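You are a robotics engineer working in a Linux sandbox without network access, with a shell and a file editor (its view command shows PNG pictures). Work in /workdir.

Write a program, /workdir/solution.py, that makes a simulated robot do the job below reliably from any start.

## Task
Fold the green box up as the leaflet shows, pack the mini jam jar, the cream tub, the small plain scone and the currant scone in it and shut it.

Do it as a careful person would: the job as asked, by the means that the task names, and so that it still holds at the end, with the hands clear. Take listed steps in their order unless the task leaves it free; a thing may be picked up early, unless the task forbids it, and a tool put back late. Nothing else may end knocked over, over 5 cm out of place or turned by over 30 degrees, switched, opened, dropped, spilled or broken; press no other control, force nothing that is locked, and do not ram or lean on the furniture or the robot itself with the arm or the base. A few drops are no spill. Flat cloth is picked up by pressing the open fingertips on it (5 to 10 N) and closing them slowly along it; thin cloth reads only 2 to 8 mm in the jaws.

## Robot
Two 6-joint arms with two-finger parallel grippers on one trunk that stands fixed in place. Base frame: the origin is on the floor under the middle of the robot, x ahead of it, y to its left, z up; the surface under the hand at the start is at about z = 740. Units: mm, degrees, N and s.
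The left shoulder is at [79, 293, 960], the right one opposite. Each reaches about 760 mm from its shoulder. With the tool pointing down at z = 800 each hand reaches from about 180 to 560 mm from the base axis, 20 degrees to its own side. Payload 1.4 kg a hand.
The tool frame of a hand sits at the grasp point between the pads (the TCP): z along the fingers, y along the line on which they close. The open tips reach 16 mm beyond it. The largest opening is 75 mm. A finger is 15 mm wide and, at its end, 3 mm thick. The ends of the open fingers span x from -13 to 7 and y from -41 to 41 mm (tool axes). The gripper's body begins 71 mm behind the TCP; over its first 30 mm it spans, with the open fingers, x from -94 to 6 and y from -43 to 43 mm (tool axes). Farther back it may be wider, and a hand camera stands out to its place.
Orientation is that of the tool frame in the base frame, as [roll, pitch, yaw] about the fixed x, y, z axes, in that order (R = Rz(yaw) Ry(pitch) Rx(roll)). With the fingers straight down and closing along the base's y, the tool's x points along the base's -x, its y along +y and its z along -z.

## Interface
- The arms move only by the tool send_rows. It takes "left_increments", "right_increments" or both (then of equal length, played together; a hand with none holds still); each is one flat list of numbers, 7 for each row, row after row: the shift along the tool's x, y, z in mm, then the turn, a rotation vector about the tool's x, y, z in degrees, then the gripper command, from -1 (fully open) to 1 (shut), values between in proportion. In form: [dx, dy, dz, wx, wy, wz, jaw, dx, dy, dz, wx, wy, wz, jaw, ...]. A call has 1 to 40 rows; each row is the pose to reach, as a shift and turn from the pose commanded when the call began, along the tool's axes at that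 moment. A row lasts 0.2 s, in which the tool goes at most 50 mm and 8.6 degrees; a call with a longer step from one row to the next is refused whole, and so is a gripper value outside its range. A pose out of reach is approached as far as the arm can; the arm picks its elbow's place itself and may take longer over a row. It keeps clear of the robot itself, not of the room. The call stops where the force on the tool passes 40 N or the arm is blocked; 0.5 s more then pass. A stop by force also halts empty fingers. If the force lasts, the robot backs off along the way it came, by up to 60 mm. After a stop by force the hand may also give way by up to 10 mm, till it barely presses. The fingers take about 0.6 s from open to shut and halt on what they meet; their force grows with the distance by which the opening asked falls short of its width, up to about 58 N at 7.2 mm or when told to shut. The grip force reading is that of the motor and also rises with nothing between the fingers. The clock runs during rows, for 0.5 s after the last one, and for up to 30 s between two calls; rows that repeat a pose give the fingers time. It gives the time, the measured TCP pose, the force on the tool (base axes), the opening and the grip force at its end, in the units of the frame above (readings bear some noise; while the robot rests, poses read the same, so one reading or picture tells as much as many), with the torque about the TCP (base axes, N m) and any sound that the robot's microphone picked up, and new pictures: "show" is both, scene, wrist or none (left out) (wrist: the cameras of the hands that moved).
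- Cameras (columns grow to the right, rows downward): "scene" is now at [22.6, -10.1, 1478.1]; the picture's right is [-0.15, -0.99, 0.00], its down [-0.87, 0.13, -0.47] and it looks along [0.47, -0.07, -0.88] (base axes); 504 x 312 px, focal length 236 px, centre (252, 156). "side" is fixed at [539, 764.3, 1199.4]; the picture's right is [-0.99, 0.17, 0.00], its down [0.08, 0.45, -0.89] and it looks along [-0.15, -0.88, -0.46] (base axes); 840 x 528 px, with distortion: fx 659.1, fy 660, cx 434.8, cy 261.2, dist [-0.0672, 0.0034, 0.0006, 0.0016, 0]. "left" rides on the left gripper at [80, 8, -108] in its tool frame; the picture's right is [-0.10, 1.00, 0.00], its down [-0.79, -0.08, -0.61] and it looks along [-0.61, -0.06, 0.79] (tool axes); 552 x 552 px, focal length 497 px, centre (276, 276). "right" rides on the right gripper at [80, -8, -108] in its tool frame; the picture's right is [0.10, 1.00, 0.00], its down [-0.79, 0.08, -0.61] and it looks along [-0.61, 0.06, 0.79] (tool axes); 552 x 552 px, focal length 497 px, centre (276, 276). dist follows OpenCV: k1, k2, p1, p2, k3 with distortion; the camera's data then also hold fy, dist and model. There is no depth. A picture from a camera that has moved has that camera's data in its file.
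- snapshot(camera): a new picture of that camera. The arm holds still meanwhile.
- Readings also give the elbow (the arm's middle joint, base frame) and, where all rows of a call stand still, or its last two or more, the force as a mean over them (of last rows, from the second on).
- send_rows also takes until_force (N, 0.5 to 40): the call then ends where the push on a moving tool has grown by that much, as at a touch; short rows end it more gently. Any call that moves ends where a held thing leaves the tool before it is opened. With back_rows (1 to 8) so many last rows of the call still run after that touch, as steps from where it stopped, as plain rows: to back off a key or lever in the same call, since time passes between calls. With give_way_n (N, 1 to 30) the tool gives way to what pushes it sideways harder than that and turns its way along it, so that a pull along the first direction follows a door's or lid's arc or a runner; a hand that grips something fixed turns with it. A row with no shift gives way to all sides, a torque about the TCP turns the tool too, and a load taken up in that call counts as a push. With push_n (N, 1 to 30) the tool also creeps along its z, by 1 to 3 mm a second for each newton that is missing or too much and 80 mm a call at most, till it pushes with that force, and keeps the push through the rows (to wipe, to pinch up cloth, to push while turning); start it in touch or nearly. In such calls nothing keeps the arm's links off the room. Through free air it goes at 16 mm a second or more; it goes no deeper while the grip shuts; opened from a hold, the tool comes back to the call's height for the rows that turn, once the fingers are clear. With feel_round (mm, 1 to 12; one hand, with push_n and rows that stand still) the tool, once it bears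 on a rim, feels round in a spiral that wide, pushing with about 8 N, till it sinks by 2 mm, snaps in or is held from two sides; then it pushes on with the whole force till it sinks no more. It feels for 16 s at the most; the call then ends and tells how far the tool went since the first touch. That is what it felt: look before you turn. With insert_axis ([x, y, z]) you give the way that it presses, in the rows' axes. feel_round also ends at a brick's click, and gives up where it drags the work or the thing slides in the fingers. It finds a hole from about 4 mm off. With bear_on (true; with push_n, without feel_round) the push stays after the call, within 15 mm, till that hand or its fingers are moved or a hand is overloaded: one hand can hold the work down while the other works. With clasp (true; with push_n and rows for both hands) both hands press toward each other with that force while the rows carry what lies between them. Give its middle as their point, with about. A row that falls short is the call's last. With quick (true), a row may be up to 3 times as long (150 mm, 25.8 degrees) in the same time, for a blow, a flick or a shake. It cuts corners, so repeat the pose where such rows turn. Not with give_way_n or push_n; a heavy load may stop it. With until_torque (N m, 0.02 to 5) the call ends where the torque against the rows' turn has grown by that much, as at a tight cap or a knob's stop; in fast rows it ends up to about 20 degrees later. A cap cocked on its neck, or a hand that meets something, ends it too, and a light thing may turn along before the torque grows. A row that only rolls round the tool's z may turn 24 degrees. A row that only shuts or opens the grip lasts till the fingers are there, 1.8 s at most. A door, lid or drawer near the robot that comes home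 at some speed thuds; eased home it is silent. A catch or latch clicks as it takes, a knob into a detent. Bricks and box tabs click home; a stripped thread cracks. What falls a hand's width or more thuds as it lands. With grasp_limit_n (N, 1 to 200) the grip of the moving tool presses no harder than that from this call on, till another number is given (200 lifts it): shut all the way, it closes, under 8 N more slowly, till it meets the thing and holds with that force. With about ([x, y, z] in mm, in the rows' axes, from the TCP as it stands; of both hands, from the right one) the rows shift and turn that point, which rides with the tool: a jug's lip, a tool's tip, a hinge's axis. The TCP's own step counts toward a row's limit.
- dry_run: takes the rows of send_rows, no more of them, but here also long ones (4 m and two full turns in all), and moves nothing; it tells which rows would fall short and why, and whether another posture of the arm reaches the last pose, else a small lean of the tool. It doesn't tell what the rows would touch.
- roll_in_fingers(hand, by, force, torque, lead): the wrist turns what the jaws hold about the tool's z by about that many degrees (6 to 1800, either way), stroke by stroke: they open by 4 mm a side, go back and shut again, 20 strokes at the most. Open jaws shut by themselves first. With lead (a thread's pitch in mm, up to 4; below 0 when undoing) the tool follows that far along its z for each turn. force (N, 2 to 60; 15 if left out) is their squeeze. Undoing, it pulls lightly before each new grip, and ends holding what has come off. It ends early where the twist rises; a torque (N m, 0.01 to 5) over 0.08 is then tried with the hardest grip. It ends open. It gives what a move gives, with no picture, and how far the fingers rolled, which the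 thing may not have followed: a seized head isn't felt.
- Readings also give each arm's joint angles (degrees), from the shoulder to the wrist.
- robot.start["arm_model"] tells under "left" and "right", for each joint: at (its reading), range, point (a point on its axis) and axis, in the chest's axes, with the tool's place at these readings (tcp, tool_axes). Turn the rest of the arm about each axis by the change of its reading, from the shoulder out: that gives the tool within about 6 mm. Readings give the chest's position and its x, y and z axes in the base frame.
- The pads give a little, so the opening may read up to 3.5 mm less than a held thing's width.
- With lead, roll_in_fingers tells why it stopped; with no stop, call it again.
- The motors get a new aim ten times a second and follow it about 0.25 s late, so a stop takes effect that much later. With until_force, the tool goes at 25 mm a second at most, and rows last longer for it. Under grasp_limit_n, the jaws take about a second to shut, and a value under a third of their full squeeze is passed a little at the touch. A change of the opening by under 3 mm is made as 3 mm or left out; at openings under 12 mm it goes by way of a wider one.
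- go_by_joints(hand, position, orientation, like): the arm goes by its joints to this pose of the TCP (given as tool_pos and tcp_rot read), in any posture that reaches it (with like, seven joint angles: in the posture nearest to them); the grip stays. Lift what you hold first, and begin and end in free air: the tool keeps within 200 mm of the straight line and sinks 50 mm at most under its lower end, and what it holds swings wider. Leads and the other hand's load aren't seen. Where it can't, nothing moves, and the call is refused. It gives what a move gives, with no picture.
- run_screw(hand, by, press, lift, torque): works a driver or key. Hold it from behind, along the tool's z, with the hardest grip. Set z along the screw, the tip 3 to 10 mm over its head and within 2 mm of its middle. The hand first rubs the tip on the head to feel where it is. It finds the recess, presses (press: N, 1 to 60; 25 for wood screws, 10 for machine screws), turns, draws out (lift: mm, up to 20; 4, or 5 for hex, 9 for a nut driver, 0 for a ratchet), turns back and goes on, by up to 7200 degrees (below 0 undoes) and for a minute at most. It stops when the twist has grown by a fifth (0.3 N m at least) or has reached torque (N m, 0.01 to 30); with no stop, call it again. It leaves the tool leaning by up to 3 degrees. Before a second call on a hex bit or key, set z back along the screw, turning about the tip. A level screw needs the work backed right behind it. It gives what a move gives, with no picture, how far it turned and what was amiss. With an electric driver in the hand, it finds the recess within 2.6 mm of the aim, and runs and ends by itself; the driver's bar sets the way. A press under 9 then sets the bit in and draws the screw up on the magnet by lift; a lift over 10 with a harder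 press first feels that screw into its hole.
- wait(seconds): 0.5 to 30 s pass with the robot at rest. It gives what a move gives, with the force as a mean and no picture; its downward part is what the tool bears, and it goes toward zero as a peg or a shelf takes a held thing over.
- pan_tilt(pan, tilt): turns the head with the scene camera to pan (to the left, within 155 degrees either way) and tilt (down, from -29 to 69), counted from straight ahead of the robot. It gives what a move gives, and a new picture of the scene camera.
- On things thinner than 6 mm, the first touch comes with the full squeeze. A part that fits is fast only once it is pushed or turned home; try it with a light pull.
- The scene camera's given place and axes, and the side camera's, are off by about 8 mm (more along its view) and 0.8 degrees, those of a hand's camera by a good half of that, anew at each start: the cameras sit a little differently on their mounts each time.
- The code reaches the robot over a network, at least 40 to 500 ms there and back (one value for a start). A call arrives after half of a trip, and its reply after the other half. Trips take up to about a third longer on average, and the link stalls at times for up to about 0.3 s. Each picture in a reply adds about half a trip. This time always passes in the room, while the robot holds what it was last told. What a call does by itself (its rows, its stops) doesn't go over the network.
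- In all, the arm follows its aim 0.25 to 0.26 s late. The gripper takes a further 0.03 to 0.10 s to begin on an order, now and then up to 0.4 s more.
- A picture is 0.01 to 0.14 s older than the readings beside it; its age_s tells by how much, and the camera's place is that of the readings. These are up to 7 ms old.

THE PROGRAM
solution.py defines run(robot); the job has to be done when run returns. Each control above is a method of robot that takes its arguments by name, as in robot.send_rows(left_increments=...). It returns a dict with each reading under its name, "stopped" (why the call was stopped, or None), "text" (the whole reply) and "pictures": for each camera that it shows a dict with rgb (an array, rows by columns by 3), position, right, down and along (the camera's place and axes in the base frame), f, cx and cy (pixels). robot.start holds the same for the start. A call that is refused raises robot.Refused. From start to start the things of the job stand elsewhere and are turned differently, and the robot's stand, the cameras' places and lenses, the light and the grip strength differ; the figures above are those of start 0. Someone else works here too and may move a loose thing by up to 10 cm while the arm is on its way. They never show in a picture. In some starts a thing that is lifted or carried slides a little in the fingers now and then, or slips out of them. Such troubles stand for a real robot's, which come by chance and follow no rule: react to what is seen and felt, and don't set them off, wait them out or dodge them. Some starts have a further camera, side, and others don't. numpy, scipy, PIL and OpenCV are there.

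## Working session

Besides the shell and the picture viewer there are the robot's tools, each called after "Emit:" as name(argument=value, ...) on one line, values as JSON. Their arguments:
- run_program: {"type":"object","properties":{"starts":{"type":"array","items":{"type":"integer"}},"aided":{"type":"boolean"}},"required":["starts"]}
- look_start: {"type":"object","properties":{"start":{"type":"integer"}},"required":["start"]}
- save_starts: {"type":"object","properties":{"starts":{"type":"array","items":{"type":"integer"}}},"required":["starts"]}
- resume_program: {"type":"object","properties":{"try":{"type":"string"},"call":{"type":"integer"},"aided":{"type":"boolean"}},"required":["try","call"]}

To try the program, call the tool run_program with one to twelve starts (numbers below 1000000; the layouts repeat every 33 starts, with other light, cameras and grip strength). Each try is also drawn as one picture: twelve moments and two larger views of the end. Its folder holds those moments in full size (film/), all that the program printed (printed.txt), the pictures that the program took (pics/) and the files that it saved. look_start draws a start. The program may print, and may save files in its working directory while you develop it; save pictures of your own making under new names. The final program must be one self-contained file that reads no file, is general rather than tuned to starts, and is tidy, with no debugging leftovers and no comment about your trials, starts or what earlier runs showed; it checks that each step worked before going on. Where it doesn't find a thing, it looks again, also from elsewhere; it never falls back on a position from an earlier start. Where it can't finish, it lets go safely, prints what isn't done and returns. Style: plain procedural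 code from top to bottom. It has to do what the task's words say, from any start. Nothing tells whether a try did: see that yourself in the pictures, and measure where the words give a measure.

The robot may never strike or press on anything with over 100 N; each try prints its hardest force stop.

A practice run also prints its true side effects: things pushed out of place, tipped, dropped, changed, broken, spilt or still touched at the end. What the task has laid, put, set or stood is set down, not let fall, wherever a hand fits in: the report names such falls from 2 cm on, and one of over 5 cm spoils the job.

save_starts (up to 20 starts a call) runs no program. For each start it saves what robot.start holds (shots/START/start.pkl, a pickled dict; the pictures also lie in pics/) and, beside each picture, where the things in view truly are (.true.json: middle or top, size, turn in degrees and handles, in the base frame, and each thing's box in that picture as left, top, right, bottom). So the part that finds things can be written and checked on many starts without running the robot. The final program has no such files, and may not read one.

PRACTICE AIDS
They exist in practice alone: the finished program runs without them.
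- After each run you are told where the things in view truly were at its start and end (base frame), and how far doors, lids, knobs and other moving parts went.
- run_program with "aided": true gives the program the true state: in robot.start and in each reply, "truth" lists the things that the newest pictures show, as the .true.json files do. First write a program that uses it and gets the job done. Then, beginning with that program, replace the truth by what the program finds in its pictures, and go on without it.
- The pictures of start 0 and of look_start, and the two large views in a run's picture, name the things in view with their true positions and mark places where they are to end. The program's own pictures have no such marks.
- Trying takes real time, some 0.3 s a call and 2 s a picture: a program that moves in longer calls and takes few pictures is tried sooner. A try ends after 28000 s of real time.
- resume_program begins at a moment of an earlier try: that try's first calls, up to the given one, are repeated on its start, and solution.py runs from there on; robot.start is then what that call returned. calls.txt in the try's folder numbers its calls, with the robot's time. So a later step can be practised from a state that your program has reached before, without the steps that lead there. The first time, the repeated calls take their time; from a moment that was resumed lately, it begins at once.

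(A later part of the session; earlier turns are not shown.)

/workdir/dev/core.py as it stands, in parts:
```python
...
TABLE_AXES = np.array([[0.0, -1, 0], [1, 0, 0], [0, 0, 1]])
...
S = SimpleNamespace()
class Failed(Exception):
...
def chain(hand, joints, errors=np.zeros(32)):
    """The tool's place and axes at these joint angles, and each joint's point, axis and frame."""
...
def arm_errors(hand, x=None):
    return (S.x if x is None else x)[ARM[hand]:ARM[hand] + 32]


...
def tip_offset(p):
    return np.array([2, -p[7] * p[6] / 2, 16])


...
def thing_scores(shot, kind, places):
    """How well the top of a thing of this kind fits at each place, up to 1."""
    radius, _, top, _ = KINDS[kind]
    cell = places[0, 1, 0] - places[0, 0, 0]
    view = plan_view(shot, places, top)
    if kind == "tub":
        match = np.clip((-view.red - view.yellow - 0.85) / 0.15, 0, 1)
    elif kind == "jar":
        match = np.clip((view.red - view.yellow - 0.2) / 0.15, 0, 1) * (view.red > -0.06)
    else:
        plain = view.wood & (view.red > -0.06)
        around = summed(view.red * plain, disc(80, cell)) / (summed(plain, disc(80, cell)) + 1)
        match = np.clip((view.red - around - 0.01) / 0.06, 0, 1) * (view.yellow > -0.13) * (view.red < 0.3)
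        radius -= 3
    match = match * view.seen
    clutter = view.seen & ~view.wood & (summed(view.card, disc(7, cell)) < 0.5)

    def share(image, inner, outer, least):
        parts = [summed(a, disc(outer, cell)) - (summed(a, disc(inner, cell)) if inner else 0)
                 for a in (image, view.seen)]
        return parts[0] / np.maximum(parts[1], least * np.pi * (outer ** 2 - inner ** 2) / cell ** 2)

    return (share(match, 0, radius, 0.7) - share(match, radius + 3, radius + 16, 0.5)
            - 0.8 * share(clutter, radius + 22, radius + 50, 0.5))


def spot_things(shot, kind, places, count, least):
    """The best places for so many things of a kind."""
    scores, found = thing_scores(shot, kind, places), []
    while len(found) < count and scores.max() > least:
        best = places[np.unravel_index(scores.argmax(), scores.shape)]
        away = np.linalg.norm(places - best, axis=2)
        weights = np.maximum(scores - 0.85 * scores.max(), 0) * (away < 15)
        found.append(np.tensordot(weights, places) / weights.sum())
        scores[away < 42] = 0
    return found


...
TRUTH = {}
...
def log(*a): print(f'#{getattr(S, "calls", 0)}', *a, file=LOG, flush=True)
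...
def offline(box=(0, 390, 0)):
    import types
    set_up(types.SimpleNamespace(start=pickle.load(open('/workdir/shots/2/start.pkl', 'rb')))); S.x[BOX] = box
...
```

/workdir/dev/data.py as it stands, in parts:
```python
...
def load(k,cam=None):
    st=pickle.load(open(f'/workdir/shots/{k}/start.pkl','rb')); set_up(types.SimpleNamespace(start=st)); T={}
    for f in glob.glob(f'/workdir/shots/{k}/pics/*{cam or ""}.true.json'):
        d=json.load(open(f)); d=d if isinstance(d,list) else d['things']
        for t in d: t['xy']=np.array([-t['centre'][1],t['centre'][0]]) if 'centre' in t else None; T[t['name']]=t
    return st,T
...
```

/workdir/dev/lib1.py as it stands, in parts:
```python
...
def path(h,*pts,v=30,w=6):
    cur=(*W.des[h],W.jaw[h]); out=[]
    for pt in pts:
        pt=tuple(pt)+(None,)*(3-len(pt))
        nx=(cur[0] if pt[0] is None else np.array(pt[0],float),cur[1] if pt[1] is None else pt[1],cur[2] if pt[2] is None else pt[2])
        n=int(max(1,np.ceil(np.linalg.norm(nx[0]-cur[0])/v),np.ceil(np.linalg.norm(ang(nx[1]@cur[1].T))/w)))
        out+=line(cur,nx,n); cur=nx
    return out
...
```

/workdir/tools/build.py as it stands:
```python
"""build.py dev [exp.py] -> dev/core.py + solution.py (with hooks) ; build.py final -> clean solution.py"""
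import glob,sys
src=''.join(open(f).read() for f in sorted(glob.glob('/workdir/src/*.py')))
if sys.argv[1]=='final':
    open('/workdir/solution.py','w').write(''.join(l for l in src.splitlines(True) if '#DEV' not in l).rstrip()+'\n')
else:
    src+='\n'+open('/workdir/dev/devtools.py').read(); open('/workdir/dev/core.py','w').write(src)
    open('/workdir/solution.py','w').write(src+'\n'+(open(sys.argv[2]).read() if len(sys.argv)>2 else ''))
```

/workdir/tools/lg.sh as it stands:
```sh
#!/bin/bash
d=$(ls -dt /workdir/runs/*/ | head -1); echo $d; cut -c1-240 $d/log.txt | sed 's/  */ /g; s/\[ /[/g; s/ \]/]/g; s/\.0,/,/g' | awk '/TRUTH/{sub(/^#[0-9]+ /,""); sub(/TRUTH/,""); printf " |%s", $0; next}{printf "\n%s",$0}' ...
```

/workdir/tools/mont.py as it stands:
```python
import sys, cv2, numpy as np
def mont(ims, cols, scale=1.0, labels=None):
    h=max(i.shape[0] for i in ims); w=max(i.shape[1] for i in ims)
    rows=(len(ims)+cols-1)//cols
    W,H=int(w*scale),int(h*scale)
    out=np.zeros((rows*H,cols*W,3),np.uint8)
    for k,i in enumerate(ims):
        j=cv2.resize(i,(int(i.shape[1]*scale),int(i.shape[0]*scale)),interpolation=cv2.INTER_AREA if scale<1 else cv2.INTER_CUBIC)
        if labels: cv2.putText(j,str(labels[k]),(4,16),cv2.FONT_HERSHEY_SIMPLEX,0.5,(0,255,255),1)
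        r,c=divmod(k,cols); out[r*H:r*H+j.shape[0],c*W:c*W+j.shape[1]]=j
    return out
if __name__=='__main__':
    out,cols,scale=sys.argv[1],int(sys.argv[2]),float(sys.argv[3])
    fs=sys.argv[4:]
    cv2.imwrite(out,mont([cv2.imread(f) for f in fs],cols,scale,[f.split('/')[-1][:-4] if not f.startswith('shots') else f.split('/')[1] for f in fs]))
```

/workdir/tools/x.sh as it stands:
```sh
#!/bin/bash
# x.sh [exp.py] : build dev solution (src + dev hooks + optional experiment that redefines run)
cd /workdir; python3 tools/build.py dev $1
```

Emit:
run_program(starts=[29,22,11,1], aided=true)

```text
start 29: the program ran to its end; ended at 646 s after 240 calls; force stops 1, the hardest at 40 N; side effects: none; picture: runs/089_start29/film.png
truly, at the start (base frame, mm): green box middle [471.0, 192.0, 742.0], turned -47.0 degrees; mini jam jar middle [352.0, -271.0, 761.0], turned -131.0 degrees; green box inside top [474.0, 195.0, 744.0], turned -47.0 degrees; cream tub middle [219.0, 62.0, 757.0], turned 8.0 degrees; small plain scone middle [273.0, 431.0, 758.0], turned -168.0 degrees; currant scone middle [447.0, 449.0, 758.0], turned 175.0 degrees; green box left inner wall middle [329.0, 345.0, 742.0], turned to 0.1 degrees (shut 90.0, open 0.0); green box left wall top middle [353.0, 319.0, 742.0], turned to 0.1 degrees (shut 90.0, open 0.0); green box left outer wall middle [378.0, 292.0, 742.0], turned to 0.2 degrees (shut 90.0, open 0.0); green box left front ear middle [316.0, 222.0, 742.0], turned to -0.0 degrees (shut 90.0, open 0.0); striped candy cane middle [299.0, 534.0, 786.0], turned -90.0 degrees; green box front wall middle [402.0, 128.0, 743.0], turned to 0.0 degrees (shut 90.0, open 0.0); green box left back ear middle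 [453.0, 349.0, 742.0], turned to 0.2 degrees (shut 90.0, open 0.0); gingerbread chimney middle [399.0, 537.0, 784.0], turned -90.0 degrees; pointed fir biscuit middle [349.0, 572.0, 791.0], turned -90.0 degrees; green box right front ear middle [490.0, 35.0, 744.0], turned to 1.2 degrees (shut 90.0, open 0.0)
truly, at the end (base frame, mm): green box middle [413.0, 163.0, 742.0], turned -68.0 degrees; mini jam jar middle [352.0, -288.0, 761.0], turned -135.0 degrees; green box inside top [416.0, 165.0, 743.0], turned -68.0 degrees; cream tub middle [333.0, -392.0, 757.0], turned -146.0 degrees; small plain scone middle [663.0, 529.0, 758.0], turned 157.0 degrees; currant scone middle [553.0, 493.0, 758.0], turned 175.0 degrees; striped candy cane middle [299.0, 534.0, 786.0], turned -90.0 degrees; green box left inner wall middle [334.0, 356.0, 742.0], turned to 0.0 degrees (shut 90.0, open 0.0); gingerbread chimney middle [399.0, 537.0, 784.0], turned -90.0 degrees; pointed fir biscuit middle [349.0, 572.0, 791.0], turned -90.0 degrees; green box left wall top middle [347.0, 323.0, 742.0], turned to 1.0 degrees (shut 90.0, open 0.0); green box left outer wall middle [361.0, 290.0, 742.0], turned to 0.1 degrees (shut 90.0, open 0.0); green box left front ear middle [278.0, 246.0, 742.0], turned to 0.2 degrees (shut 90.0, open 0.0); gingerbread fence middle [299.0, 618.0, 770.0], turned -90.0 degrees; green box left back ear middle [451.0, 317.0, 742.0], turned to 0.2 degrees (shut 90.0, open 0.0); gingerbread roof panel middle [449.0, 620.0, 798.0], turned -90.0 degrees
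truly, parts that move: green box left inner wall turns from 90 (shut) to 0 (open) degrees: 0.1 at the start, 0 to 0.1 on the way, 0 at the end; green box left wall top turns from 90 (shut) to 0 (open) degrees: 0.1 at the start, 0.1 to 1 on the way, 1 at the end; green box left outer wall turns from 90 (shut) to 0 (open) degrees: 0.2 at the start, -0.1 to 0.2 on the way, 0.1 at the end; green box left front ear turns from 90 (shut) to 0 (open) degrees: -0 at the start, -0 to 0.2 on the way, 0.2 at the end; green box front wall turns from 90 (shut) to 0 (open) degrees: 0 at the start, 0 to 0.1 on the way, 0 at the end; green box left back ear turns from 90 (shut) to 0 (open) degrees: 0.2 at the start, 0.2 to 0.3 on the way, 0.2 at the end; green box right front ear turns from 90 (shut) to 0 (open) degrees: 1.2 at the start, 0.8 to 3.1 on the way, 0.9 at the end; green box back wall turns from 90 (shut) to 0 (open) degrees: 0.1 at the start, -0 to 0.1 on the way, -0 at the end
Not done: the box is not laid out, folded, packed, shut. Reason: the flat box could not be slid into place.

start 22: the program ran to its end; ended at 174 s after 102 calls; force stops 0; side effects: none; picture: runs/089_start22/film.png
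truly, at the start (base frame, mm): green box middle [401.0, 99.0, 741.0], turned -122.0 degrees; mini jam jar middle [558.0, -284.0, 761.0], turned 166.0 degrees; green box inside top [405.0, 97.0, 743.0], turned -122.0 degrees; cream tub middle [392.0, -247.0, 757.0], turned 117.0 degrees; small plain scone middle [406.0, 359.0, 758.0], turned -127.0 degrees; currant scone middle [661.0, 426.0, 758.0], turned 3.0 degrees; striped candy cane middle [399.0, 484.0, 786.0], turned -90.0 degrees; gingerbread fence middle [399.0, 568.0, 770.0], turned -90.0 degrees; red door biscuit middle [399.0, 651.0, 777.0], turned -90.0 degrees; pointed fir biscuit middle [449.0, 522.0, 791.0], turned -90.0 degrees; flat-topped fir biscuit middle [449.0, 618.0, 785.0], turned -90.0 degrees; green box right inner wall middle [291.0, -78.0, 741.0], turned to 0.0 degrees (shut 90.0, open 0.0); green box right wall top middle [310.0, -48.0, 741.0], turned to 0.0 degrees (shut 90.0, open 0.0); green box right outer wall middle [329.0, -17.0, 741.0], turned to 0.0 degrees (shut 90.0, open 0.0); green box right front ear middle [255.0, 40.0, 741.0], turned to -0.0 degrees (shut 90.0, open 0.0); gingerbread side wall middle [499.0, 601.0, 784.0], turned -90.0 degrees
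truly, at the end (base frame, mm): green box middle [401.0, 99.0, 741.0], turned -122.0 degrees; mini jam jar middle [558.0, -284.0, 761.0], turned 166.0 degrees; green box inside top [405.0, 97.0, 743.0], turned -122.0 degrees; cream tub middle [513.0, -387.0, 757.0], turned 95.0 degrees; small plain scone middle [527.0, 367.0, 758.0], turned -128.0 degrees; currant scone middle [661.0, 426.0, 758.0], turned 3.0 degrees; striped candy cane middle [399.0, 484.0, 786.0], turned -90.0 degrees; pointed fir biscuit middle [449.0, 522.0, 791.0], turned -90.0 degrees; gingerbread fence middle [399.0, 568.0, 770.0], turned -90.0 degrees; gingerbread chimney middle [499.0, 487.0, 784.0], turned -90.0 degrees; green box left front ear middle [389.0, 257.0, 741.0], turned to -0.0 degrees (shut 90.0, open 0.0); flat-topped fir biscuit middle [449.0, 618.0, 785.0], turned -90.0 degrees; red door biscuit middle [399.0, 651.0, 777.0], turned -90.0 degrees; gingerbread side wall middle [499.0, 601.0, 784.0], turned -90.0 degrees; slotted biscuit stand middle [499.0, 570.0, 751.0], turned -90.0 degrees; gingerbread roof panel middle [549.0, 570.0, 798.0], turned -90.0 degrees
truly, parts that move: green box right inner wall turns from 90 (shut) to 0 (open) degrees: 0 at the start, 0 to 0 on the way, 0 at the end; green box right wall top turns from 90 (shut) to 0 (open) degrees: 0 at the start, 0 to 0 on the way, 0 at the end; green box right outer wall turns from 90 (shut) to 0 (open) degrees: 0 at the start, 0 to 0 on the way, 0 at the end; green box right front ear turns from 90 (shut) to 0 (open) degrees: -0 at the start, -0 to -0 on the way, -0 at the end; green box right back ear turns from 90 (shut) to 0 (open) degrees: 0 at the start, 0 to 0 on the way, 0 at the end; green box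 front wall turns from 90 (shut) to 0 (open) degrees: 0 at the start, 0 to 0 on the way, 0 at the end; green box left front ear turns from 90 (shut) to 0 (open) degrees: -0 at the start, -0 to -0 on the way, -0 at the end; green box back wall turns from 90 (shut) to 0 (open) degrees: -0 at the start, -0 to -0 on the way, -0 at the end
Not done: the box is not laid out, folded, packed, shut. Reason: the jar could not be picked up.

start 11: the program ran to its end; ended at 1187 s after 541 calls; force stops 0; side effects: none; picture: runs/089_start11/film.png
truly, at the start (base frame, mm): green box middle [327.0, -141.0, 742.0], turned -129.0 degrees; mini jam jar middle [515.0, -304.0, 764.0], turned 146.0 degrees; green box inside top [330.0, -144.0, 743.0], turned -129.0 degrees; cream tub middle [368.0, -336.0, 760.0], turned 103.0 degrees; small plain scone middle [402.0, 213.0, 758.0], turned 104.0 degrees; currant scone middle [385.0, 293.0, 758.0], turned 158.0 degrees; green box left front ear middle [335.0, 16.0, 741.0], turned to -0.0 degrees (shut 90.0, open 0.0); green box front wall middle [254.0, -82.0, 741.0], turned to 0.0 degrees (shut 90.0, open 0.0); green box left outer wall middle [413.0, -35.0, 742.0], turned to -0.0 degrees (shut 90.0, open 0.0); green box left wall top middle [436.0, -7.0, 742.0], turned to -0.0 degrees (shut 90.0, open 0.0); green box left inner wall middle [458.0, 21.0, 742.0], turned to -0.0 degrees (shut 90.0, open 0.0); green box right front ear middle [174.0, -182.0, 741.0], turned to 0.0 degrees (shut 90.0, open 0.0); green box left back ear middle [480.0, -101.0, 741.0], turned to 0.0 degrees (shut 90.0, open 0.0); green box right lid wing middle [400.0, -350.0, 741.0], turned to -0.0 degrees (shut 90.0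, open 0.0); green box back wall middle [401.0, -201.0, 741.0], turned to -0.0 degrees (shut 90.0, open 0.0); green box right outer wall middle [241.0, -248.0, 742.0], turned to 0.0 degrees (shut 90.0, open 0.0)
truly, at the end (base frame, mm): green box middle [380.0, -24.0, 741.0], turned -90.0 degrees; mini jam jar middle [402.0, -44.0, 764.0], turned 146.0 degrees; green box inside top [384.0, -24.0, 743.0], turned -90.0 degrees; cream tub middle [402.0, 17.0, 760.0], turned 111.0 degrees; small plain scone middle [349.0, -6.0, 761.0], turned 121.0 degrees; currant scone middle [349.0, -66.0, 761.0], turned 180.0 degrees; striped candy cane middle [299.0, 384.0, 786.0], turned -90.0 degrees; pointed fir biscuit middle [349.0, 422.0, 791.0], turned -90.0 degrees; gingerbread fence middle [299.0, 468.0, 770.0], turned -90.0 degrees; gingerbread chimney middle [399.0, 387.0, 784.0], turned -90.0 degrees; flat-topped fir biscuit middle [349.0, 518.0, 785.0], turned -90.0 degrees; red door biscuit middle [299.0, 551.0, 777.0], turned -90.0 degrees; gingerbread side wall middle [399.0, 501.0, 784.0], turned -90.0 degrees; gingerbread roof panel middle [449.0, 470.0, 798.0], turned -90.0 degrees; slotted biscuit stand middle [399.0, 470.0, 751.0], turned -90.0 degrees; doorway gable middle [499.0, 470.0, 815.0], turned -90.0 degrees
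truly, parts that move: green box left front ear turns from 90 (shut) to 0 (open) degrees: -0 at the start, -71.9 to 172 on the way, 89.9 at the end; green box front wall turns from 90 (shut) to 0 (open) degrees: 0 at the start, 0 to 159.3 on the way, 89.2 at the end; green box left outer wall turns from 90 (shut) to 0 (open) degrees: -0 at the start, -0 to 90.4 on the way, 89.6 at the end; green box left wall top turns from 90 (shut) to 0 (open) degrees: -0 at the start, -0 to 98.7 on the way, 83.1 at the end; green box left inner wall turns from 90 (shut) to 0 (open) degrees: -0 at the start, -0 to 109.8 on the way, 96.3 at the end; green box right front ear turns from 90 (shut) to 0 (open) degrees: 0 at the start, -71.9 to 172 on the way, 89.5 at the end; green box left back ear turns from 90 (shut) to 0 (open) degrees: 0 at the start, -1.3 to 172 on the way, 89.9 at the end; green box right lid wing turns from 90 (shut) to 0 (open) degrees: -0 at the start, -0 to 172 on the way, 96 at the end

start 1: the program ran to its end; ended at 1154 s after 569 calls; force stops 0; side effects: none; picture: runs/089_start1/film.png
truly, at the start (base frame, mm): green box middle [499.0, 203.0, 742.0], turned 135.0 degrees; mini jam jar middle [411.0, -196.0, 761.0], turned 112.0 degrees; green box inside top [496.0, 201.0, 743.0], turned 135.0 degrees; cream tub middle [520.0, -319.0, 757.0], turned -59.0 degrees; small plain scone middle [421.0, 407.0, 758.0], turned -68.0 degrees; currant scone middle [651.0, 391.0, 758.0], turned 141.0 degrees; green box right back ear middle [342.0, 226.0, 742.0], turned to -0.0 degrees (shut 90.0, open 0.0); green box right lid wing middle [283.0, 151.0, 742.0], turned to -0.0 degrees (shut 90.0, open 0.0); green box tuck flap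 middle [304.0, 6.0, 742.0], turned to 0.0 degrees (shut 90.0, open 0.0); green box right outer wall middle [401.0, 299.0, 742.0], turned to 0.0 degrees (shut 90.0, open 0.0); green box right wall top middle [375.0, 325.0, 742.0], turned to -0.0 degrees (shut 90.0, open 0.0); green box right inner wall middle [350.0, 350.0, 742.0], turned to -0.0 degrees (shut 90.0, open 0.0); green box left lid wing middle [450.0, -13.0, 742.0], turned to -0.0 degrees (shut 90.0, open 0.0); green box back wall middle [432.0, 136.0, 742.0], turned to 0.0 degrees (shut 90.0, open 0.0); green box lid middle [367.0, 70.0, 742.0], turned to -0.0 degrees (shut 90.0, open 0.0); green box right front ear middle [473.0, 359.0, 742.0], turned to -0.0 degrees (shut 90.0, open 0.0)
truly, at the end (base frame, mm): green box middle [380.0, 77.0, 741.0], turned -93.0 degrees; mini jam jar middle [356.0, 31.0, 764.0], turned 91.0 degrees; green box inside top [384.0, 77.0, 743.0], turned -93.0 degrees; cream tub middle [356.0, 94.0, 760.0], turned -59.0 degrees; small plain scone middle [403.0, 60.0, 761.0], turned -82.0 degrees; currant scone middle [398.0, 124.0, 761.0], turned 126.0 degrees; striped candy cane middle [349.0, 484.0, 786.0], turned -90.0 degrees; pointed fir biscuit middle [399.0, 522.0, 791.0], turned -90.0 degrees; gingerbread chimney middle [449.0, 487.0, 784.0], turned -90.0 degrees; gingerbread fence middle [349.0, 568.0, 770.0], turned -90.0 degrees; flat-topped fir biscuit middle [399.0, 618.0, 785.0], turned -90.0 degrees; green box left wall top middle [384.0, 178.0, 808.0], turned to 84.0 degrees (shut 90.0, open 0.0); red door biscuit middle [349.0, 651.0, 777.0], turned -90.0 degrees; gingerbread side wall middle [449.0, 601.0, 784.0], turned -90.0 degrees; gingerbread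 roof panel middle [499.0, 570.0, 798.0], turned -90.0 degrees; green box left front ear middle [350.0, 179.0, 774.0], turned to 89.8 degrees (shut 90.0, open 0.0)
truly, parts that move: green box right back ear turns from 90 (shut) to 0 (open) degrees: -0 at the start, -0 to 172 on the way, 89.6 at the end; green box right lid wing turns from 90 (shut) to 0 (open) degrees: -0 at the start, -0 to 172 on the way, 94.2 at the end; green box tuck flap turns from 90 (shut) to 0 (open) degrees: 0 at the start, -1.8 to 113 on the way, 88.6 at the end; green box right outer wall turns from 90 (shut) to 0 (open) degrees: 0 at the start, -0.1 to 90.4 on the way, 89.6 at the end; green box right wall top turns from 90 (shut) to 0 (open) degrees: -0 at the start, -1.2 to 99.5 on the way, 83.3 at the end; green box right inner wall turns from 90 (shut) to 0 (open) degrees: -0 at the start, -1 to 107 on the way, 96.1 at the end; green box left lid wing turns from 90 (shut) to 0 (open) degrees: -0 at the start, -0 to 172 on the way, 94.1 at the end; green box back wall turns from 90 (shut) to 0 (open) degrees: 0 at the start, -0.1 to 91.1 on the way, 91.1 at the end
```

```bash
cd /workdir; cat > tools/l.sh <<'E'
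#!/bin/bash
# l.sh dir [from] [n]
cut -c1-260 /workdir/runs/$1/log.txt | sed 's/  */ /g; s/\[ /[/g; s/ \]/]/g; s/\.0,/,/g; s/array//g; s/np.float64//g; s/\. / /g; s/\.\]/]/g' | awk -v a=${2:-0} -v b=${3:-9999} '{n=substr($1,2)+0; if(n>=a&&n<=b) print}' | awk '/TRUTH/{sub(/^#[0-9]+ /,""); sub(/TRUTH/,""); printf " |%s", $0; next}{printf "\n%s",$0}' | grep .
E
chmod +x tools/l.sh; tools/l.sh 089_start22 | grep -v CMP; echo; tools/l.sh 089_start29 | grep -v 'spotted\|CMP.*zzz' | tail -75
```

```text
#6 fingertips left [142.3 233 432.7 201] [-0.1 1.2 -0.6 -1.4] [-3.9 -2.9 10.4 -0.3 -0 0.8]
#19 fingertips right [131.2 194 400.3 218] [-0.1 -0.3 -0.1 0.3] [-1.5 2.7 -1.1 -0.1 -0 -0.2]
#31 spotted {'jar': ([275., 569]), 'tub': ([241., 407]), 'first scone': ([-427., 669]), 'second scone': ([-364., 419])} []
#31 site [0 400 0]
#31 SAVED cal
#33 spotted {'jar': ([275., 570]), 'tub': ([241., 407]), 'first scone': ([-426., 670]), 'second scone': ([-364., 418])} []
#33 grasp tub 1.8 right 10 22
#35 close tub [([2.5, 0.7])] [([243.5, 408.1])]
#37 close tub [] []
#39 spotted {'tub': ([204., 484])} []
#39 grasp tub 2.2 right 13 22
#41 close tub [([1.6, 1.1])] [([205.3, 484.9])]
#43 close tub [([-1.1, -1.7])] [([204.2, 483.2])]
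#45 closed tub r tip [228.1 221.1 10.3] err [0.4 -1.4 -1.7] F [0.9 0 2.9] gap 51.0 
#46 park tub [380 532] 12 22
#48 put tub r tip [354.1 352.4 11.1] err [1.5 -1.6 0.1] F [-0.6 -0.4 1.6] gap 51.0 
#52 spotted {'jar': ([275., 570]), 'tub': ([381., 530]), 'first scone': ([-427., 669]), 'second scone': ([-364., 417])} []
#52 grasp second scone 1.8 left 10 22
#54 close second scone [([-3.5, -3.8])] [([-367.6, 413.4])]
#56 close second scone [([0.5, 5.1])] [([-367 , 418.5])]
#58 closed second scone l tip [-226.5 -138.2 11.3] err [-1.7 -1.2 -0.7] F [0.9 -0.3 2.2] gap 42.1 
#59 park second scone [-376 532] 10 22
#61 put second scone l tip [-295.6 -39.1 15.6] err [-0.9 0.8 4.6] F [-0.1 -2.3 2.7] gap 40.6 
#65 spotted {'jar': ([275., 570]), 'tub': ([381., 530]), 'first scone': ([-427., 669]), 'second scone': ([-375., 537])} []
#65 grasp jar 2.6 right 3 22
#67 close jar [([5.1, -18.1])] [([279.8, 551.6])]
#69 close jar [] []
#71 spotted {'jar': ([275., 570])} []
#71 grasp jar 2.6 right 3 22
#73 close jar [([5.4, -22.3])] [([280.2, 547.3])]
#75 close jar [] []
#77 spotted {'jar': ([274., 570])} []
#77 grasp jar 2.6 right 3 22
#79 close jar [([5.6, -24.9])] [([279.9, 544.7])]
#81 close jar [] []
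#83 spotted {'jar': ([275., 569])} []
#83 grasp jar 2.5 right 3 22
#85 close jar [([5.2, -20.8])] [([280 , 548.5])]
#87 close jar [] []
#89 spotted {'jar': ([274., 569])} []
#89 grasp jar 2.5 right 3 22
#91 close jar [([5.9, -21.8])] [([279.9, 547.3])]
#93 close jar [] []
#95 spotted {'jar': ([275., 569])} []
#95 grasp jar 2.6 right 3 22
#97 close jar [([5.5, -23.5])] [([280.1, 545.8])]
#99 close jar [] []
#99 FAILED <run_path>.Failed: the jar could not be picked up ['run:2024', 'get_ready:1279', 'bring_blank:1262', 'clear_site:1225', 'park:1205', 'pick:1103']
#99 SAVED failed

#33 grasp jar 1.5 right 7 22
#35 close jar [([5.2, -0])] [([269.7, 355.1])]
#37 close jar [([0.8, -4.9])] [([270.5, 350.2])]
#39 closed jar r tip [252.1 -410.7 10.6] err [-0.5 -5.2 -1.4] F [1.1 0.5 0.1] gap 42.3 
#40 park jar [284 352] 4 22
#42 put jar r tip [264 -421.9 10.1] err [1.5 -2.3 -0.9] F [1.1 -1.5 6.7] gap 42.3 
#46 grasp second scone 2.2 left 21 22
#48 close second scone [([2.5, -1.9])] [([-453.7, 462.2])]
#50 close second scone [([1.4, 0.1])] [([-452.3, 462.4])]
#52 closed second scone l tip [-203.3 161.6 12.1] err [0 -1.7 0.1] F [0.7 -1.3 1.6] gap 42.3 
#53 park second scone [-496 568] 12 22
#55 put second scone l tip [-162.3 270.5 12.3] err [-1.6 0.3 1.3] F [0.9 -1.5 2.1] gap 42.0 
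#59 grasp first scone 5.2 left 75 47
#61 close first scone [([2.4, -2.1])] [([-431.8, 285.9])]
#63 close first scone [([-9.8, 0])] [([-441.6, 285.9])]
#65 closed first scone l tip [-310.5 21.8 10.4] err [-0.1 -2 -1.6] F [0.8 2.8 -0.5] gap 40.8 
#66 park first scone [-532 676] 43 47
#68 put first scone l tip [-115.3 377.4 12.6] err [0 -1.5 1.6] F [0.7 -0.8 1.5] gap 40.5 
#72 grasp tub 7.2 right 135 47
#74 close tub [([-3.4, 1.2])] [([-67 , 229.6])]
#76 close tub [([2.6, 0.7])] [([-64.4, 230.2])]
#78 closed tub r tip [-83.3 -274.7 8.9] err [1.8 -3.4 -3.1] F [1.4 -2.4 0.4] gap 51.0 
#79 park tub [392 340] 34 47
#81 put tub r tip [337.5 -501.3 7] err [-0.4 -3.9 -4] F [-1 -0.1 2.6] gap 50.7 
#89 dragged [-194.8 480.2 42.8] -> [-193.2 461.8 28.5]
#91 CMP [-188.5 463.4 31.4] d[-2.5 8.4 -0.6]
#96 dragged [-188.5 463.4 31.4] -> [-169.2 409.2 15.7]
#98 CMP [-181.4 429.2 27] d[-2.4 8.2 0]
#103 dragged [-181.4 429.2 27] -> [-165.7 402.1 13.5]
#105 CMP [-176.3 425.6 24.5] d[-2.3 8.6 -0.5]
#110 dragged [-176.3 425.6 24.5] -> [-163.2 410.3 12.3]
#112 CMP [-173.4 425.2 22.9] d[-2.4 8.2 -0.1]
#117 dragged [-173.4 425.2 22.9] -> [-161.7 410.1 11.4]
#119 CMP [-171.8 424.8 21.8] d[-1.8 7.8 -0.2]
#124 dragged [-171.8 424.8 21.8] -> [-160.9 409.9 10.9]
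#126 CMP [-169.7 424.5 20.5] d[-1.7 8.5 -0.5]
#131 dragged [-169.7 424.5 20.5] -> [-159.9 409.7 10.3]
#133 CMP [-168.2 424.5 19.8] d[-2.2 8.5 -0.2]
#138 dragged [-168.2 424.5 19.8] -> [-149.1 369.8 9.9]
#140 CMP [-155.6 390.1 20.4] d[-2.6 8.1 -0.6]
#145 dragged [-155.6 390.1 20.4] -> [-152.8 362.5 10.2]
#147 CMP [-198.9 417.7 28.2] d[-1.9 8.7 0.2]
#152 dragged [-198.9 417.7 28.2] -> [-174.4 396.4 14.1]
#154 CMP [-179.3 414.8 22.6] d[-2.3 8.8 -0.4]
#159 dragged [-179.3 414.8 22.6] -> [-164.7 404.9 11.3]
#161 CMP [-175.8 413.8 20.8] d[-2.8 8.8 -0.2]
#165 STOP None ["right hand out of reach, approached as far as the arm can: row 10 (row 10: the arm would meet the robot's body; short by 7.0 mm and 0.0 degrees)"]
#166 STOP None ["right hand out of reach, approached as far as the arm can: row 1 (row 1: the arm would meet the robot's body; short by 18.0 mm and 2.0 degrees)"]
#166 dragged [-175.8 413.8 20.8] -> [-152.9 364.4 10.4]
#168 CMP [-158.6 383 21] d[-2.6 8 -0]
#170 EXTRA {'stopped in row 25 (right hand)': 'the force on the tool passed its limit at 40 N (the readings are from after the stop); the commanded pose is now the measured one'}
#170 STOP stopped in row 25 (right hand): the force on the tool passed its limit at 40 N (the readings are from after the stop); the commanded pose is now the measured one []
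#173 dragged [-158.6 383 21] -> [-154.3 369 10.5]
#175 CMP [-172.5 410.8 23.1] d[-2.5 8.8 0.1]
#179 STOP None ["right hand out of reach, approached as far as the arm can: row 10 (row 10: the arm would meet the robot's body; short by 5.0 mm and 0.0 degrees)"]
#180 STOP None ["right hand out of reach, approached as far as the arm can: row 1 (row 1: the arm would meet the robot's body; short by 15.0 mm and 3.0 degrees)"]
#180 dragged [-172.5 410.8 23.1] -> [-151.3 362.9 11.6]
#182 CMP [-157.6 382.5 22.8] d[-2.6 8.5 -0.2]
#187 dragged [-157.6 382.5 22.8] -> [-153.8 358.8 11.4]
#189 CMP [-165.6 396.6 30] d[-1.6 8.6 0]
#194 dragged [-165.6 396.6 30] -> [-157.8 395.8 15]
#196 CMP [-166.3 400.7 28.4] d[-2.3 8.7 -0.6]
#201 dragged [-166.3 400.7 28.4] -> [-158.1 397.8 14.2]
#203 CMP [-166.9 406.6 26.7] d[-2.9 8.6 -0.3]
#208 dragged [-166.9 406.6 26.7] -> [-158.4 400.8 13.3]
#210 CMP [-167.1 409.1 25.9] d[-2.1 9.1 -0.1]
#215 dragged [-167.1 409.1 25.9] -> [-158.6 402 12.9]
#217 CMP [-166.3 412.8 24.7] d[-2.3 8.8 -0.3]
#222 dragged [-166.3 412.8 24.7] -> [-158.2 403.9 12.4]
#224 CMP [-166.3 416 23.8] d[-2.3 9 -0.2]
#229 dragged [-166.3 416 23.8] -> [-158.2 405.5 11.9]
#231 CMP [-165.8 417.4 23.4] d[-2.8 8.4 0.4]
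#236 dragged [-165.8 417.4 23.4] -> [-157.9 406.2 11.7]
#236 FAILED <run_path>.Failed: the flat box could not be slid into place ['run:2024', 'get_ready:1279', 'bring_blank:1264']
#236 SAVED failed
```

View /workdir/runs/089_start29/film.png

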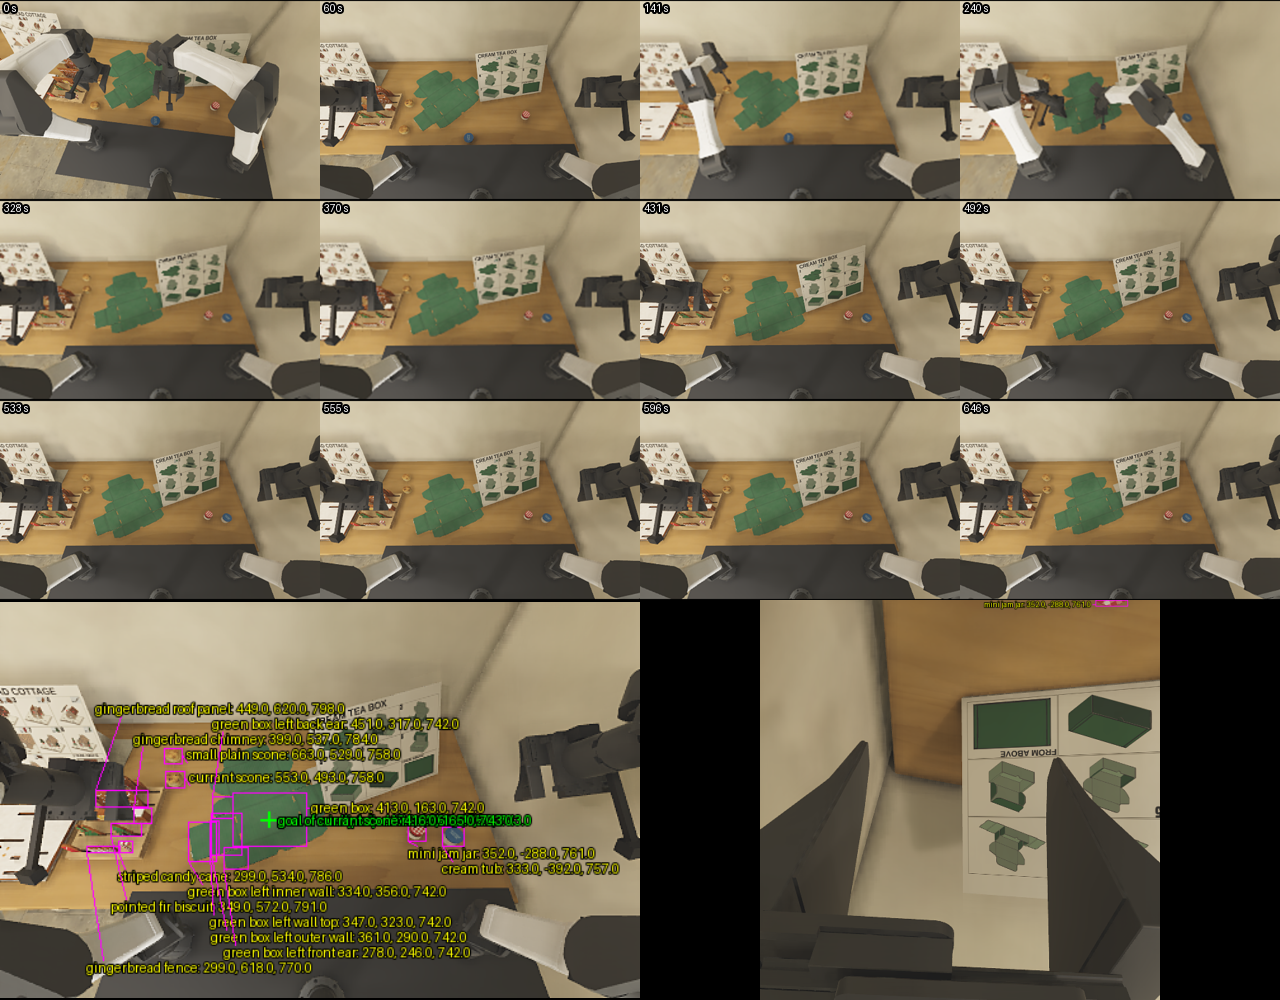

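```bash
cd /workdir; cat > /tmp/t.py <<'E'
import sys; sys.path.insert(0,'/workdir/dev')
from core import *
import core as C, pickle
offline()
S.__dict__.update(pickle.load(open('/workdir/runs/089_start29/failed.pkl','rb')))
M=np.loadtxt('/workdir/runs/089_start29/moves.txt')
n=0
for i,r in enumerate(M):
    h='left' if r[0]<0 else 'right'; g=r[1:13]; jr=r[25:31]
    if g[10]<-3:
        pl,ax=chain(h,jr,arm_errors(h))[:2]; t=pl+ax@tip_offset(g)
        print(i,h[0],g[:6].round(),'push',g[8:11].round(1),'tip',t.round(1),'F',(TABLE_AXES@r[-3:]).round(1)); n+=1
        if n>27: break
E
python3 /tmp/t.py; ls runs/089_start22/pics | sed -n 1,200p | tr '\n' ' '
```

```text
54 l [-335.  621.    3.    0.  -23.  -25.] push [ 0.  0. -7.] tip [-334.6  619.8    5.4] F [ 0.2 -4.1  9.6]
55 r [-148.  438.    3.    0.   29.   -3.] push [ 0.  0. -7.] tip [-146.4  435.9    0.1] F [ 3.1 -2.1  7.9]
56 l [-274.  636.    3.    0.  -26.  -25.] push [ 0.  0. -7.] tip [-282.4  634.4    4.9] F [ 2.3 -6.   8.3]
57 r [-166.  396.    3.    0.   25.    0.] push [ 0.  0. -7.] tip [-156.6  401.1    1.7] F [-2.6  4.4  5. ]
64 l [-330.  380.    3.    0.  -25.    0.] push [ 0.  0. -7.] tip [-328.8  380.1    4. ] F [-0.1 -2.6 10.5]
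65 r [-155.  420.    3.    0.   25.    0.] push [ 0.  0. -7.] tip [-154.3  417.6    0.8] F [-2.8  3.7  9.1]
66 l [-328.  361.    3.    0.  -25.    0.] push [ 0.  0. -7.] tip [-329.1  357.2    4.7] F [-0.9  0.5  2.9]
67 r [-151.  328.    3.    0.   25.    0.] push [ 0.  0. -7.] tip [-148.1  345.     1.9] F [1.3 0.4 2.5]
74 l [-329.  352.    3.    0.  -25.    0.] push [ 0.  0. -7.] tip [-328.9  351.8    4.5] F [-0.4 -0.1 11.8]
75 r [-152.  378.    3.    0.   25.    0.] push [ 0.  0. -7.] tip [-150.8  375.4    0.7] F [-0.6 -1.7  8.4]
76 l [-325.  366.    3.    0.  -25.    0.] push [ 0.  0. -7.] tip [-326.5  359.4    4.4] F [-0.4  2.3  7.4]
77 r [-150.  329.    3.    0.   25.    0.] push [ 0.  0. -7.] tip [-148.2  345.     2. ] F [0.  0.4 2.5]
84 l [-327.  353.    3.    0.  -25.    0.] push [ 0.  0. -7.] tip [-326.6  352.6    4.5] F [-1.2 -0.4 10.3]
85 r [-149.  370.    3.    0.   25.    0.] push [ 0.  0. -7.] tip [-147.1  367.4    0.9] F [-3.5  4.1  9.4]
86 l [-324.  381.    3.    0.  -25.    0.] push [ 0.  0. -7.] tip [-324.1  367.5    4.4] F [-0.6 -1.6 11. ]
87 r [-149.  341.    3.    0.   25.    0.] push [ 0.  0. -7.] tip [-146.4  353.7    1.4] F [ 1.5 -0.4  4. ]
94 l [-326.  358.    3.    0.  -25.    0.] push [ 0.  0. -7.] tip [-326.1  357.4    4.2] F [ 2.1 -1.5 11.7]
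95 r [-148.  369.    3.    0.   25.    0.] push [ 0.  0. -7.] tip [-145.5  365.8    0.4] F [ 2.2 -3.3  8.7]
96 l [-323.  382.    3.    0.  -25.    0.] push [ 0.  0. -7.] tip [-322.6  370.1    4.5] F [ 0.1 -1.5  7.7]
97 r [-149.  341.    3.    0.   25.    0.] push [ 0.  0. -7.] tip [-147.2  354.7    2. ] F [-1.5  2.8  4.7]
104 l [-325.  360.    3.    0.  -25.    0.] push [ 0.  0. -7.] tip [-324.4  360.4    4.3] F [-0.2 -0.7 10.5]
105 r [-147.  368.    3.    0.   25.    0.] push [ 0.  0. -7.] tip [-146.5  364.6    0.4] F [ 3.  -3.5  7. ]
106 l [-322.  383.    3.    0.  -25.    0.] push [ 0.  0. -7.] tip [-323.7  370.3    4.4] F [ 0.3 -0.2  9.5]
107 r [-149.  341.    3.    0.   25.    0.] push [ 0.  0. -7.] tip [-146.9  351.7    1.7] F [-1.9  2.4  4.6]
114 l [-325.  364.    3.    0.  -25.    0.] push [ 0.  0. -7.] tip [-324.5  364.3    4.3] F [-1.3  0.5 10.7]
115 r [-147.  367.    3.    0.   25.    0.] push [ 0.  0. -7.] tip [-145.6  363.     0.5] F [ 2.4 -4.4  9.1]
116 l [-322.  384.    3.    0.  -25.    0.] push [ 0.  0. -7.] tip [-322.   371.     4.6] F [ 0.1 -0.6  9.6]
117 r [-149.  340.    3.    0.   25.    0.] push [ 0.  0. -7.] tip [-145.5  355.1    1.8] F [-2.1  3.8  4.3]
000_left.json 000_left.png 000_right.json 000_right.png 000_scene.json 000_scene.png 000_side.json 000_side.png 003_scene.json 003_scene.png 004_scene.json 004_scene.png 006_left.json 006_left.png 007_left.json 007_left.png 010_left.json 010_left.png 012_left.json 012_left.png 015_left.json 015_left.png 018_left.json 018_left.png 020_scene.json 020_scene.png 022_right.json 022_right.png 023_right.json 023_right.png 026_right.json 026_right.png 028_right.json 028_right.png 031_right.json 031_right.png 034_right.json 034_right.png 036_scene.json 036_scene.png 037_scene.json 037_scene.png 038_scene.json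 038_scene.png 039_scene.json 039_scene.png 041_right.json 041_right.png 044_right.json 044_right.png 047_scene.json 047_scene.png 049_right.json 049_right.png 052_right.json 052_right.png 063_scene.json 063_scene.png 065_left.json 065_left.png 068_left.json 068_left.png 080_scene.json 080_scene.png 082_right.json 082_right.png 085_right.json 085_right.png 087_scene.json 087_scene.png 089_right.json 089_right.png 091_right.json 091_right.png 094_scene.json 094_scene.png 096_right.json 096_right.png 098_right.json 098_right.png 101_scene.json 101_scene.png 103_right.json 103_right.png 105_right.json 105_right.png 108_scene.json 108_scene.png 110_right.json 110_right.png 112_right.json 112_right.png 115_scene.json 115_scene.png 117_right.json 117_right.png 119_right.json 119_right.png 
```

```bash
cd /workdir; rm -f view/a.png; python3 tools/mont.py view/a.png 3 0.8 runs/089_start22/pics/{082,085,089,091,049,052}_right.png; tools/l.sh 089_start22 0 33 | grep CMP | tail -8; tools/l.sh 089_start11 | grep -A1 dragged | grep -v '^--'; tools/l.sh 089_start1 | grep -A1 dragged | grep -v '^--'
```

```text
#17 CMP [-103.4 411.3 -31.6] d[-4.4 10.3 0.4]
#20 CMP [-102.2 412.1 -31.7] d[-3.2 11.1 0.3]
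#22 CMP [-102.1 412.6 -31.5] d[-3.1 11.6 0.5]
#24 CMP [-103.2 414 -31.3] d[-4.2 13 0.7]
#26 CMP [-103.6 413.5 -31.4] d[-4.6 12.5 0.6]
#28 CMP [-103.7 413.5 -31.4] d[-4.7 12.5 0.6]
#30 CMP [-104 413.3 -31.3] d[-5 12.3 0.7]
#32 CMP [-104 413.1 -31.3] d[-5 12.1 0.7]
#89 dragged [140 332.3 -38.5] -> [93.3 344.8 -25.7]
#91 CMP [78.3 346.1 -25.3] d[-0.7 4.1 0.7]
#96 dragged [78.3 346.1 -25.3] -> [54.2 373.1 -12.7]
#98 CMP [44.7 375.7 -12.5] d[-1.3 4.7 0.5]
#103 dragged [44.7 375.7 -12.5] -> [30 400 0]
#105 CMP [24.8 401 0.5] d[-1.2 4 0.5]
#63 dragged [-201.1 501 -134.8] -> [-187.1 489.7 -119.9]
#65 CMP [-175.6 484.7 -120.1] d[2.4 1.7 -360.1]
#70 dragged [-175.6 484.7 -120.1] -> [-163 474.1 -105.1]
#72 CMP [-157.1 473.3 -108.5] d[1.9 1.3 -360.5]
#77 dragged [-157.1 473.3 -108.5] -> [-145.4 462.8 -93]
#79 CMP [-142.3 466.9 -96.2] d[1.7 0.9 -360.2]
#84 dragged [-142.3 466.9 -96.2] -> [-132.7 457.3 -82.5]
#86 CMP [-131.2 462.7 -86.3] d[1.8 0.7 -0.3]
#91 dragged [-131.2 462.7 -86.3] -> [-121.9 452.3 -71.9]
#93 CMP [-120.8 458.6 -76.1] d[2.2 0.6 -0.1]
#98 dragged [-120.8 458.6 -76.1] -> [-111.7 446.8 -60.9]
#100 CMP [-110.6 444 -58.1] d[2.4 1 -0.1]
#105 dragged [-110.6 444 -58.1] -> [-101.7 403 -43.5]
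#107 CMP [-98.6 387.7 -38.9] d[2.4 0.7 0.1]
#112 dragged [-98.6 387.7 -38.9] -> [-90.7 381.8 -25.9]
#114 CMP [-91.9 387.1 -30.4] d[2.1 1.1 -0.4]
#119 dragged [-91.9 387.1 -30.4] -> [-83.4 383.6 -15.2]
#121 CMP [-81.7 388.5 -15] d[2.3 1.5 0]
#126 dragged [-81.7 388.5 -15] -> [-75 400 0]
#128 CMP [-75.2 399.7 0.8] d[1.8 1.7 -0.2]
```

View /workdir/view/a.png

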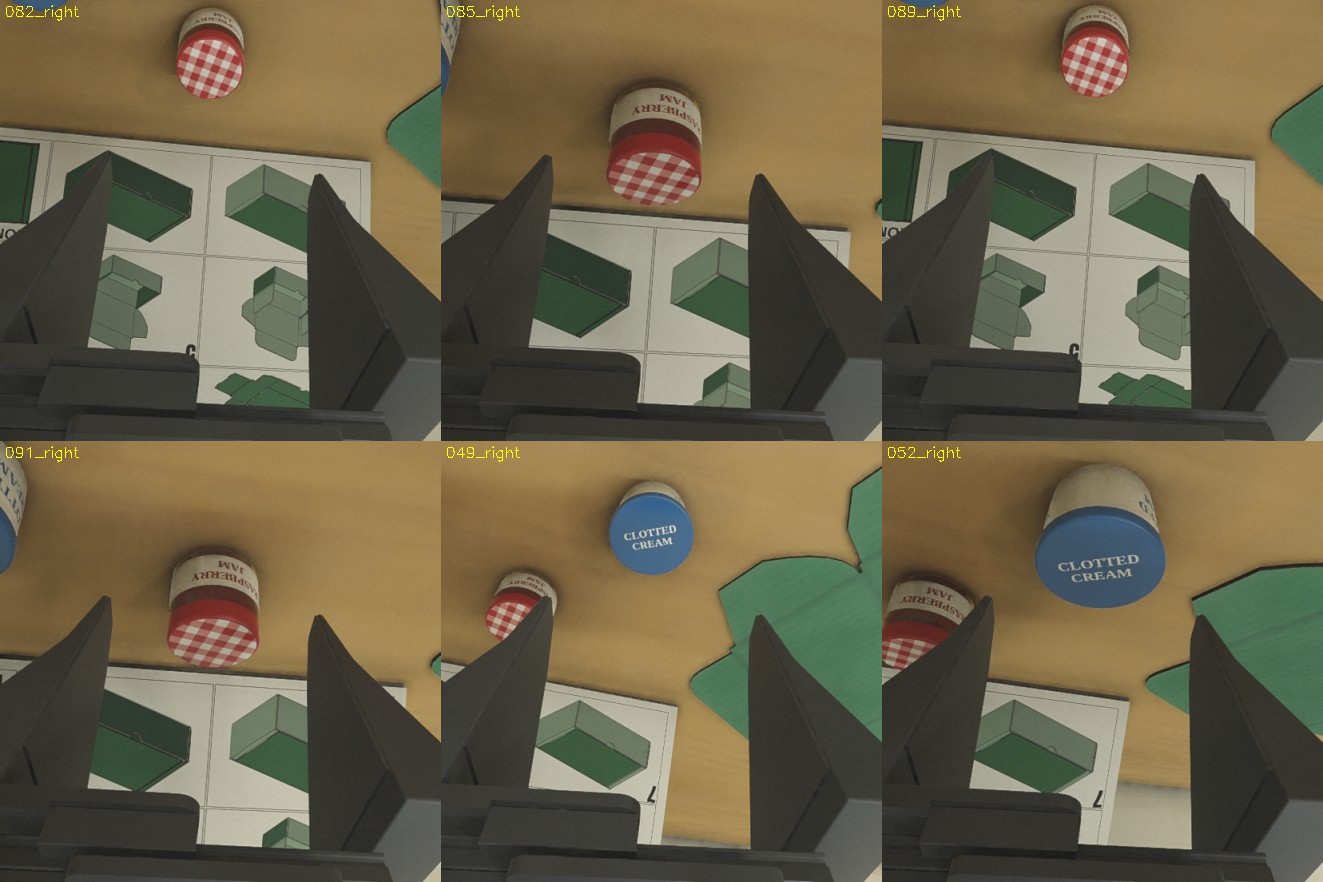

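```bash
cd /workdir; cat > /tmp/e.py <<'E'
import sys; sys.path.insert(0,'tools'); from sub import sub
sub('d','''    """How well the top of a thing of this kind fits at each place, up to 1."""''','''    """How well the top of a thing of this kind fits at each place, and how cluttered it is there."""''')
sub('d','''    return (share(match, 0, radius, 0.7) - share(match, radius + 3, radius + 16, 0.5)
            - 0.8 * share(clutter, radius + 22, radius + 50, 0.5))
''','''    return (share(match, 0, radius, 0.7) - share(match, radius + 3, radius + 16, 0.5),
            share(clutter, radius + 22, radius + 50, 0.5))
''')
sub('d','''    scores, found = thing_scores(shot, kind, places), []
    while len(found) < count and scores.max() > least:
        best = places[np.unravel_index(scores.argmax(), scores.shape)]
        away = np.linalg.norm(places - best, axis=2)
        weights = np.maximum(scores - 0.85 * scores.max(), 0) * (away < 15)
        found.append(np.tensordot(weights, places) / weights.sum())
        scores[away < 42] = 0
''','''    (fit, clutter), found = thing_scores(shot, kind, places), []
    scores = fit - (0.8 if shot.camera == "scene" else 0.3) * clutter
    while len(found) < count and scores.max() > least:
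        away = np.linalg.norm(places - places[np.unravel_index(scores.argmax(), scores.shape)], axis=2)
        weights = np.maximum(fit - 0.85 * fit[away < 15].max(), 0) * (away < 15)
        found.append(np.tensordot(weights, places) / weights.sum())
        scores[away < 42] = 0
''')
E
python3 /tmp/e.py; tools/x.sh; cat dev/data.py | head -40; cat runs/089_start22/pics/082_right.json | head -30; sed -n 80,90p runs/089_start22/calls.txt | cut -c1-200
```

```text
import json,glob,pickle,os,types,sys
sys.path.insert(0,'/workdir/dev')
from core import *
STARTS=sorted(map(int,os.listdir('/workdir/shots')))
def load(k,cam=None):
    st=pickle.load(open(f'/workdir/shots/{k}/start.pkl','rb')); set_up(types.SimpleNamespace(start=st)); T={}
    for f in glob.glob(f'/workdir/shots/{k}/pics/*{cam or ""}.true.json'):
        d=json.load(open(f)); d=d if isinstance(d,list) else d['things']
        for t in d: t['xy']=np.array([-t['centre'][1],t['centre'][0]]) if 'centre' in t else None; T[t['name']]=t
    return st,T
def grid(ims,cols,out='/workdir/view/a.png'):
    ims=list(ims)
    while len(ims)%cols: ims.append(0*ims[0])
    cv2.imwrite(out,np.vstack([np.hstack(ims[i:i+cols]) for i in range(0,len(ims),cols)]))
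{"position": [427.7, -288.3, 1010.0], "right": [-0.0836, 0.9964, -0.0153], "down": [0.7262, 0.0714, 0.6837], "along": [0.6824, 0.0461, -0.7296], "f": 496.6, "cx": 276.0, "cy": 276.0, "age_s": 0.046}80 140.1 s send_rows
81 140.2 s snapshot
82 143.5 s send_rows
83 143.6 s snapshot
84 146.3 s send_rows
85 146.4 s snapshot
86 148.5 s send_rows
87 148.6 s snapshot
88 152.3 s send_rows
89 152.4 s snapshot
90 155.1 s send_rowsTraceback (most recent call last):
  File "/tmp/e.py", line 2, in <module>
    sub('d','''    """How well the top of a thing of this kind fits at each place, up to 1."""''','''    """How well the top of a thing of this kind fits at each place, and how cluttered it is there."""''')
    ~~~^^^^^^^^^^^^^^^^^^^^^^^^^^^^^^^^^^^^^^^^^^^^^^^^^^^^^^^^^^^^^^^^^^^^^^^^^^^^^^^^^^^^^^^^^^^^^^^^^^^^^^^^^^^^^^^^^^^^^^^^^^^^^^^^^^^^^^^^^^^^^^^^^^^^^^^^^^^^^^^^^^^^^^^^^^^^^^^^^^^^^^^^^^^^^^^^^^^^^^^
  File "/workdir/tools/sub.py", line 3, in sub
    s=open(f).read(); assert s.count(a)>=1,(f,a); assert n==0 or s.count(a)==1,('ambiguous',a); open(f,'w').write(s.replace(a,b))
                             ^^^^^^^^^^^^^
AssertionError: ('/workdir/src/d_see.py', '    """How well the top of a thing of this kind fits at each place, up to 1."""')
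```

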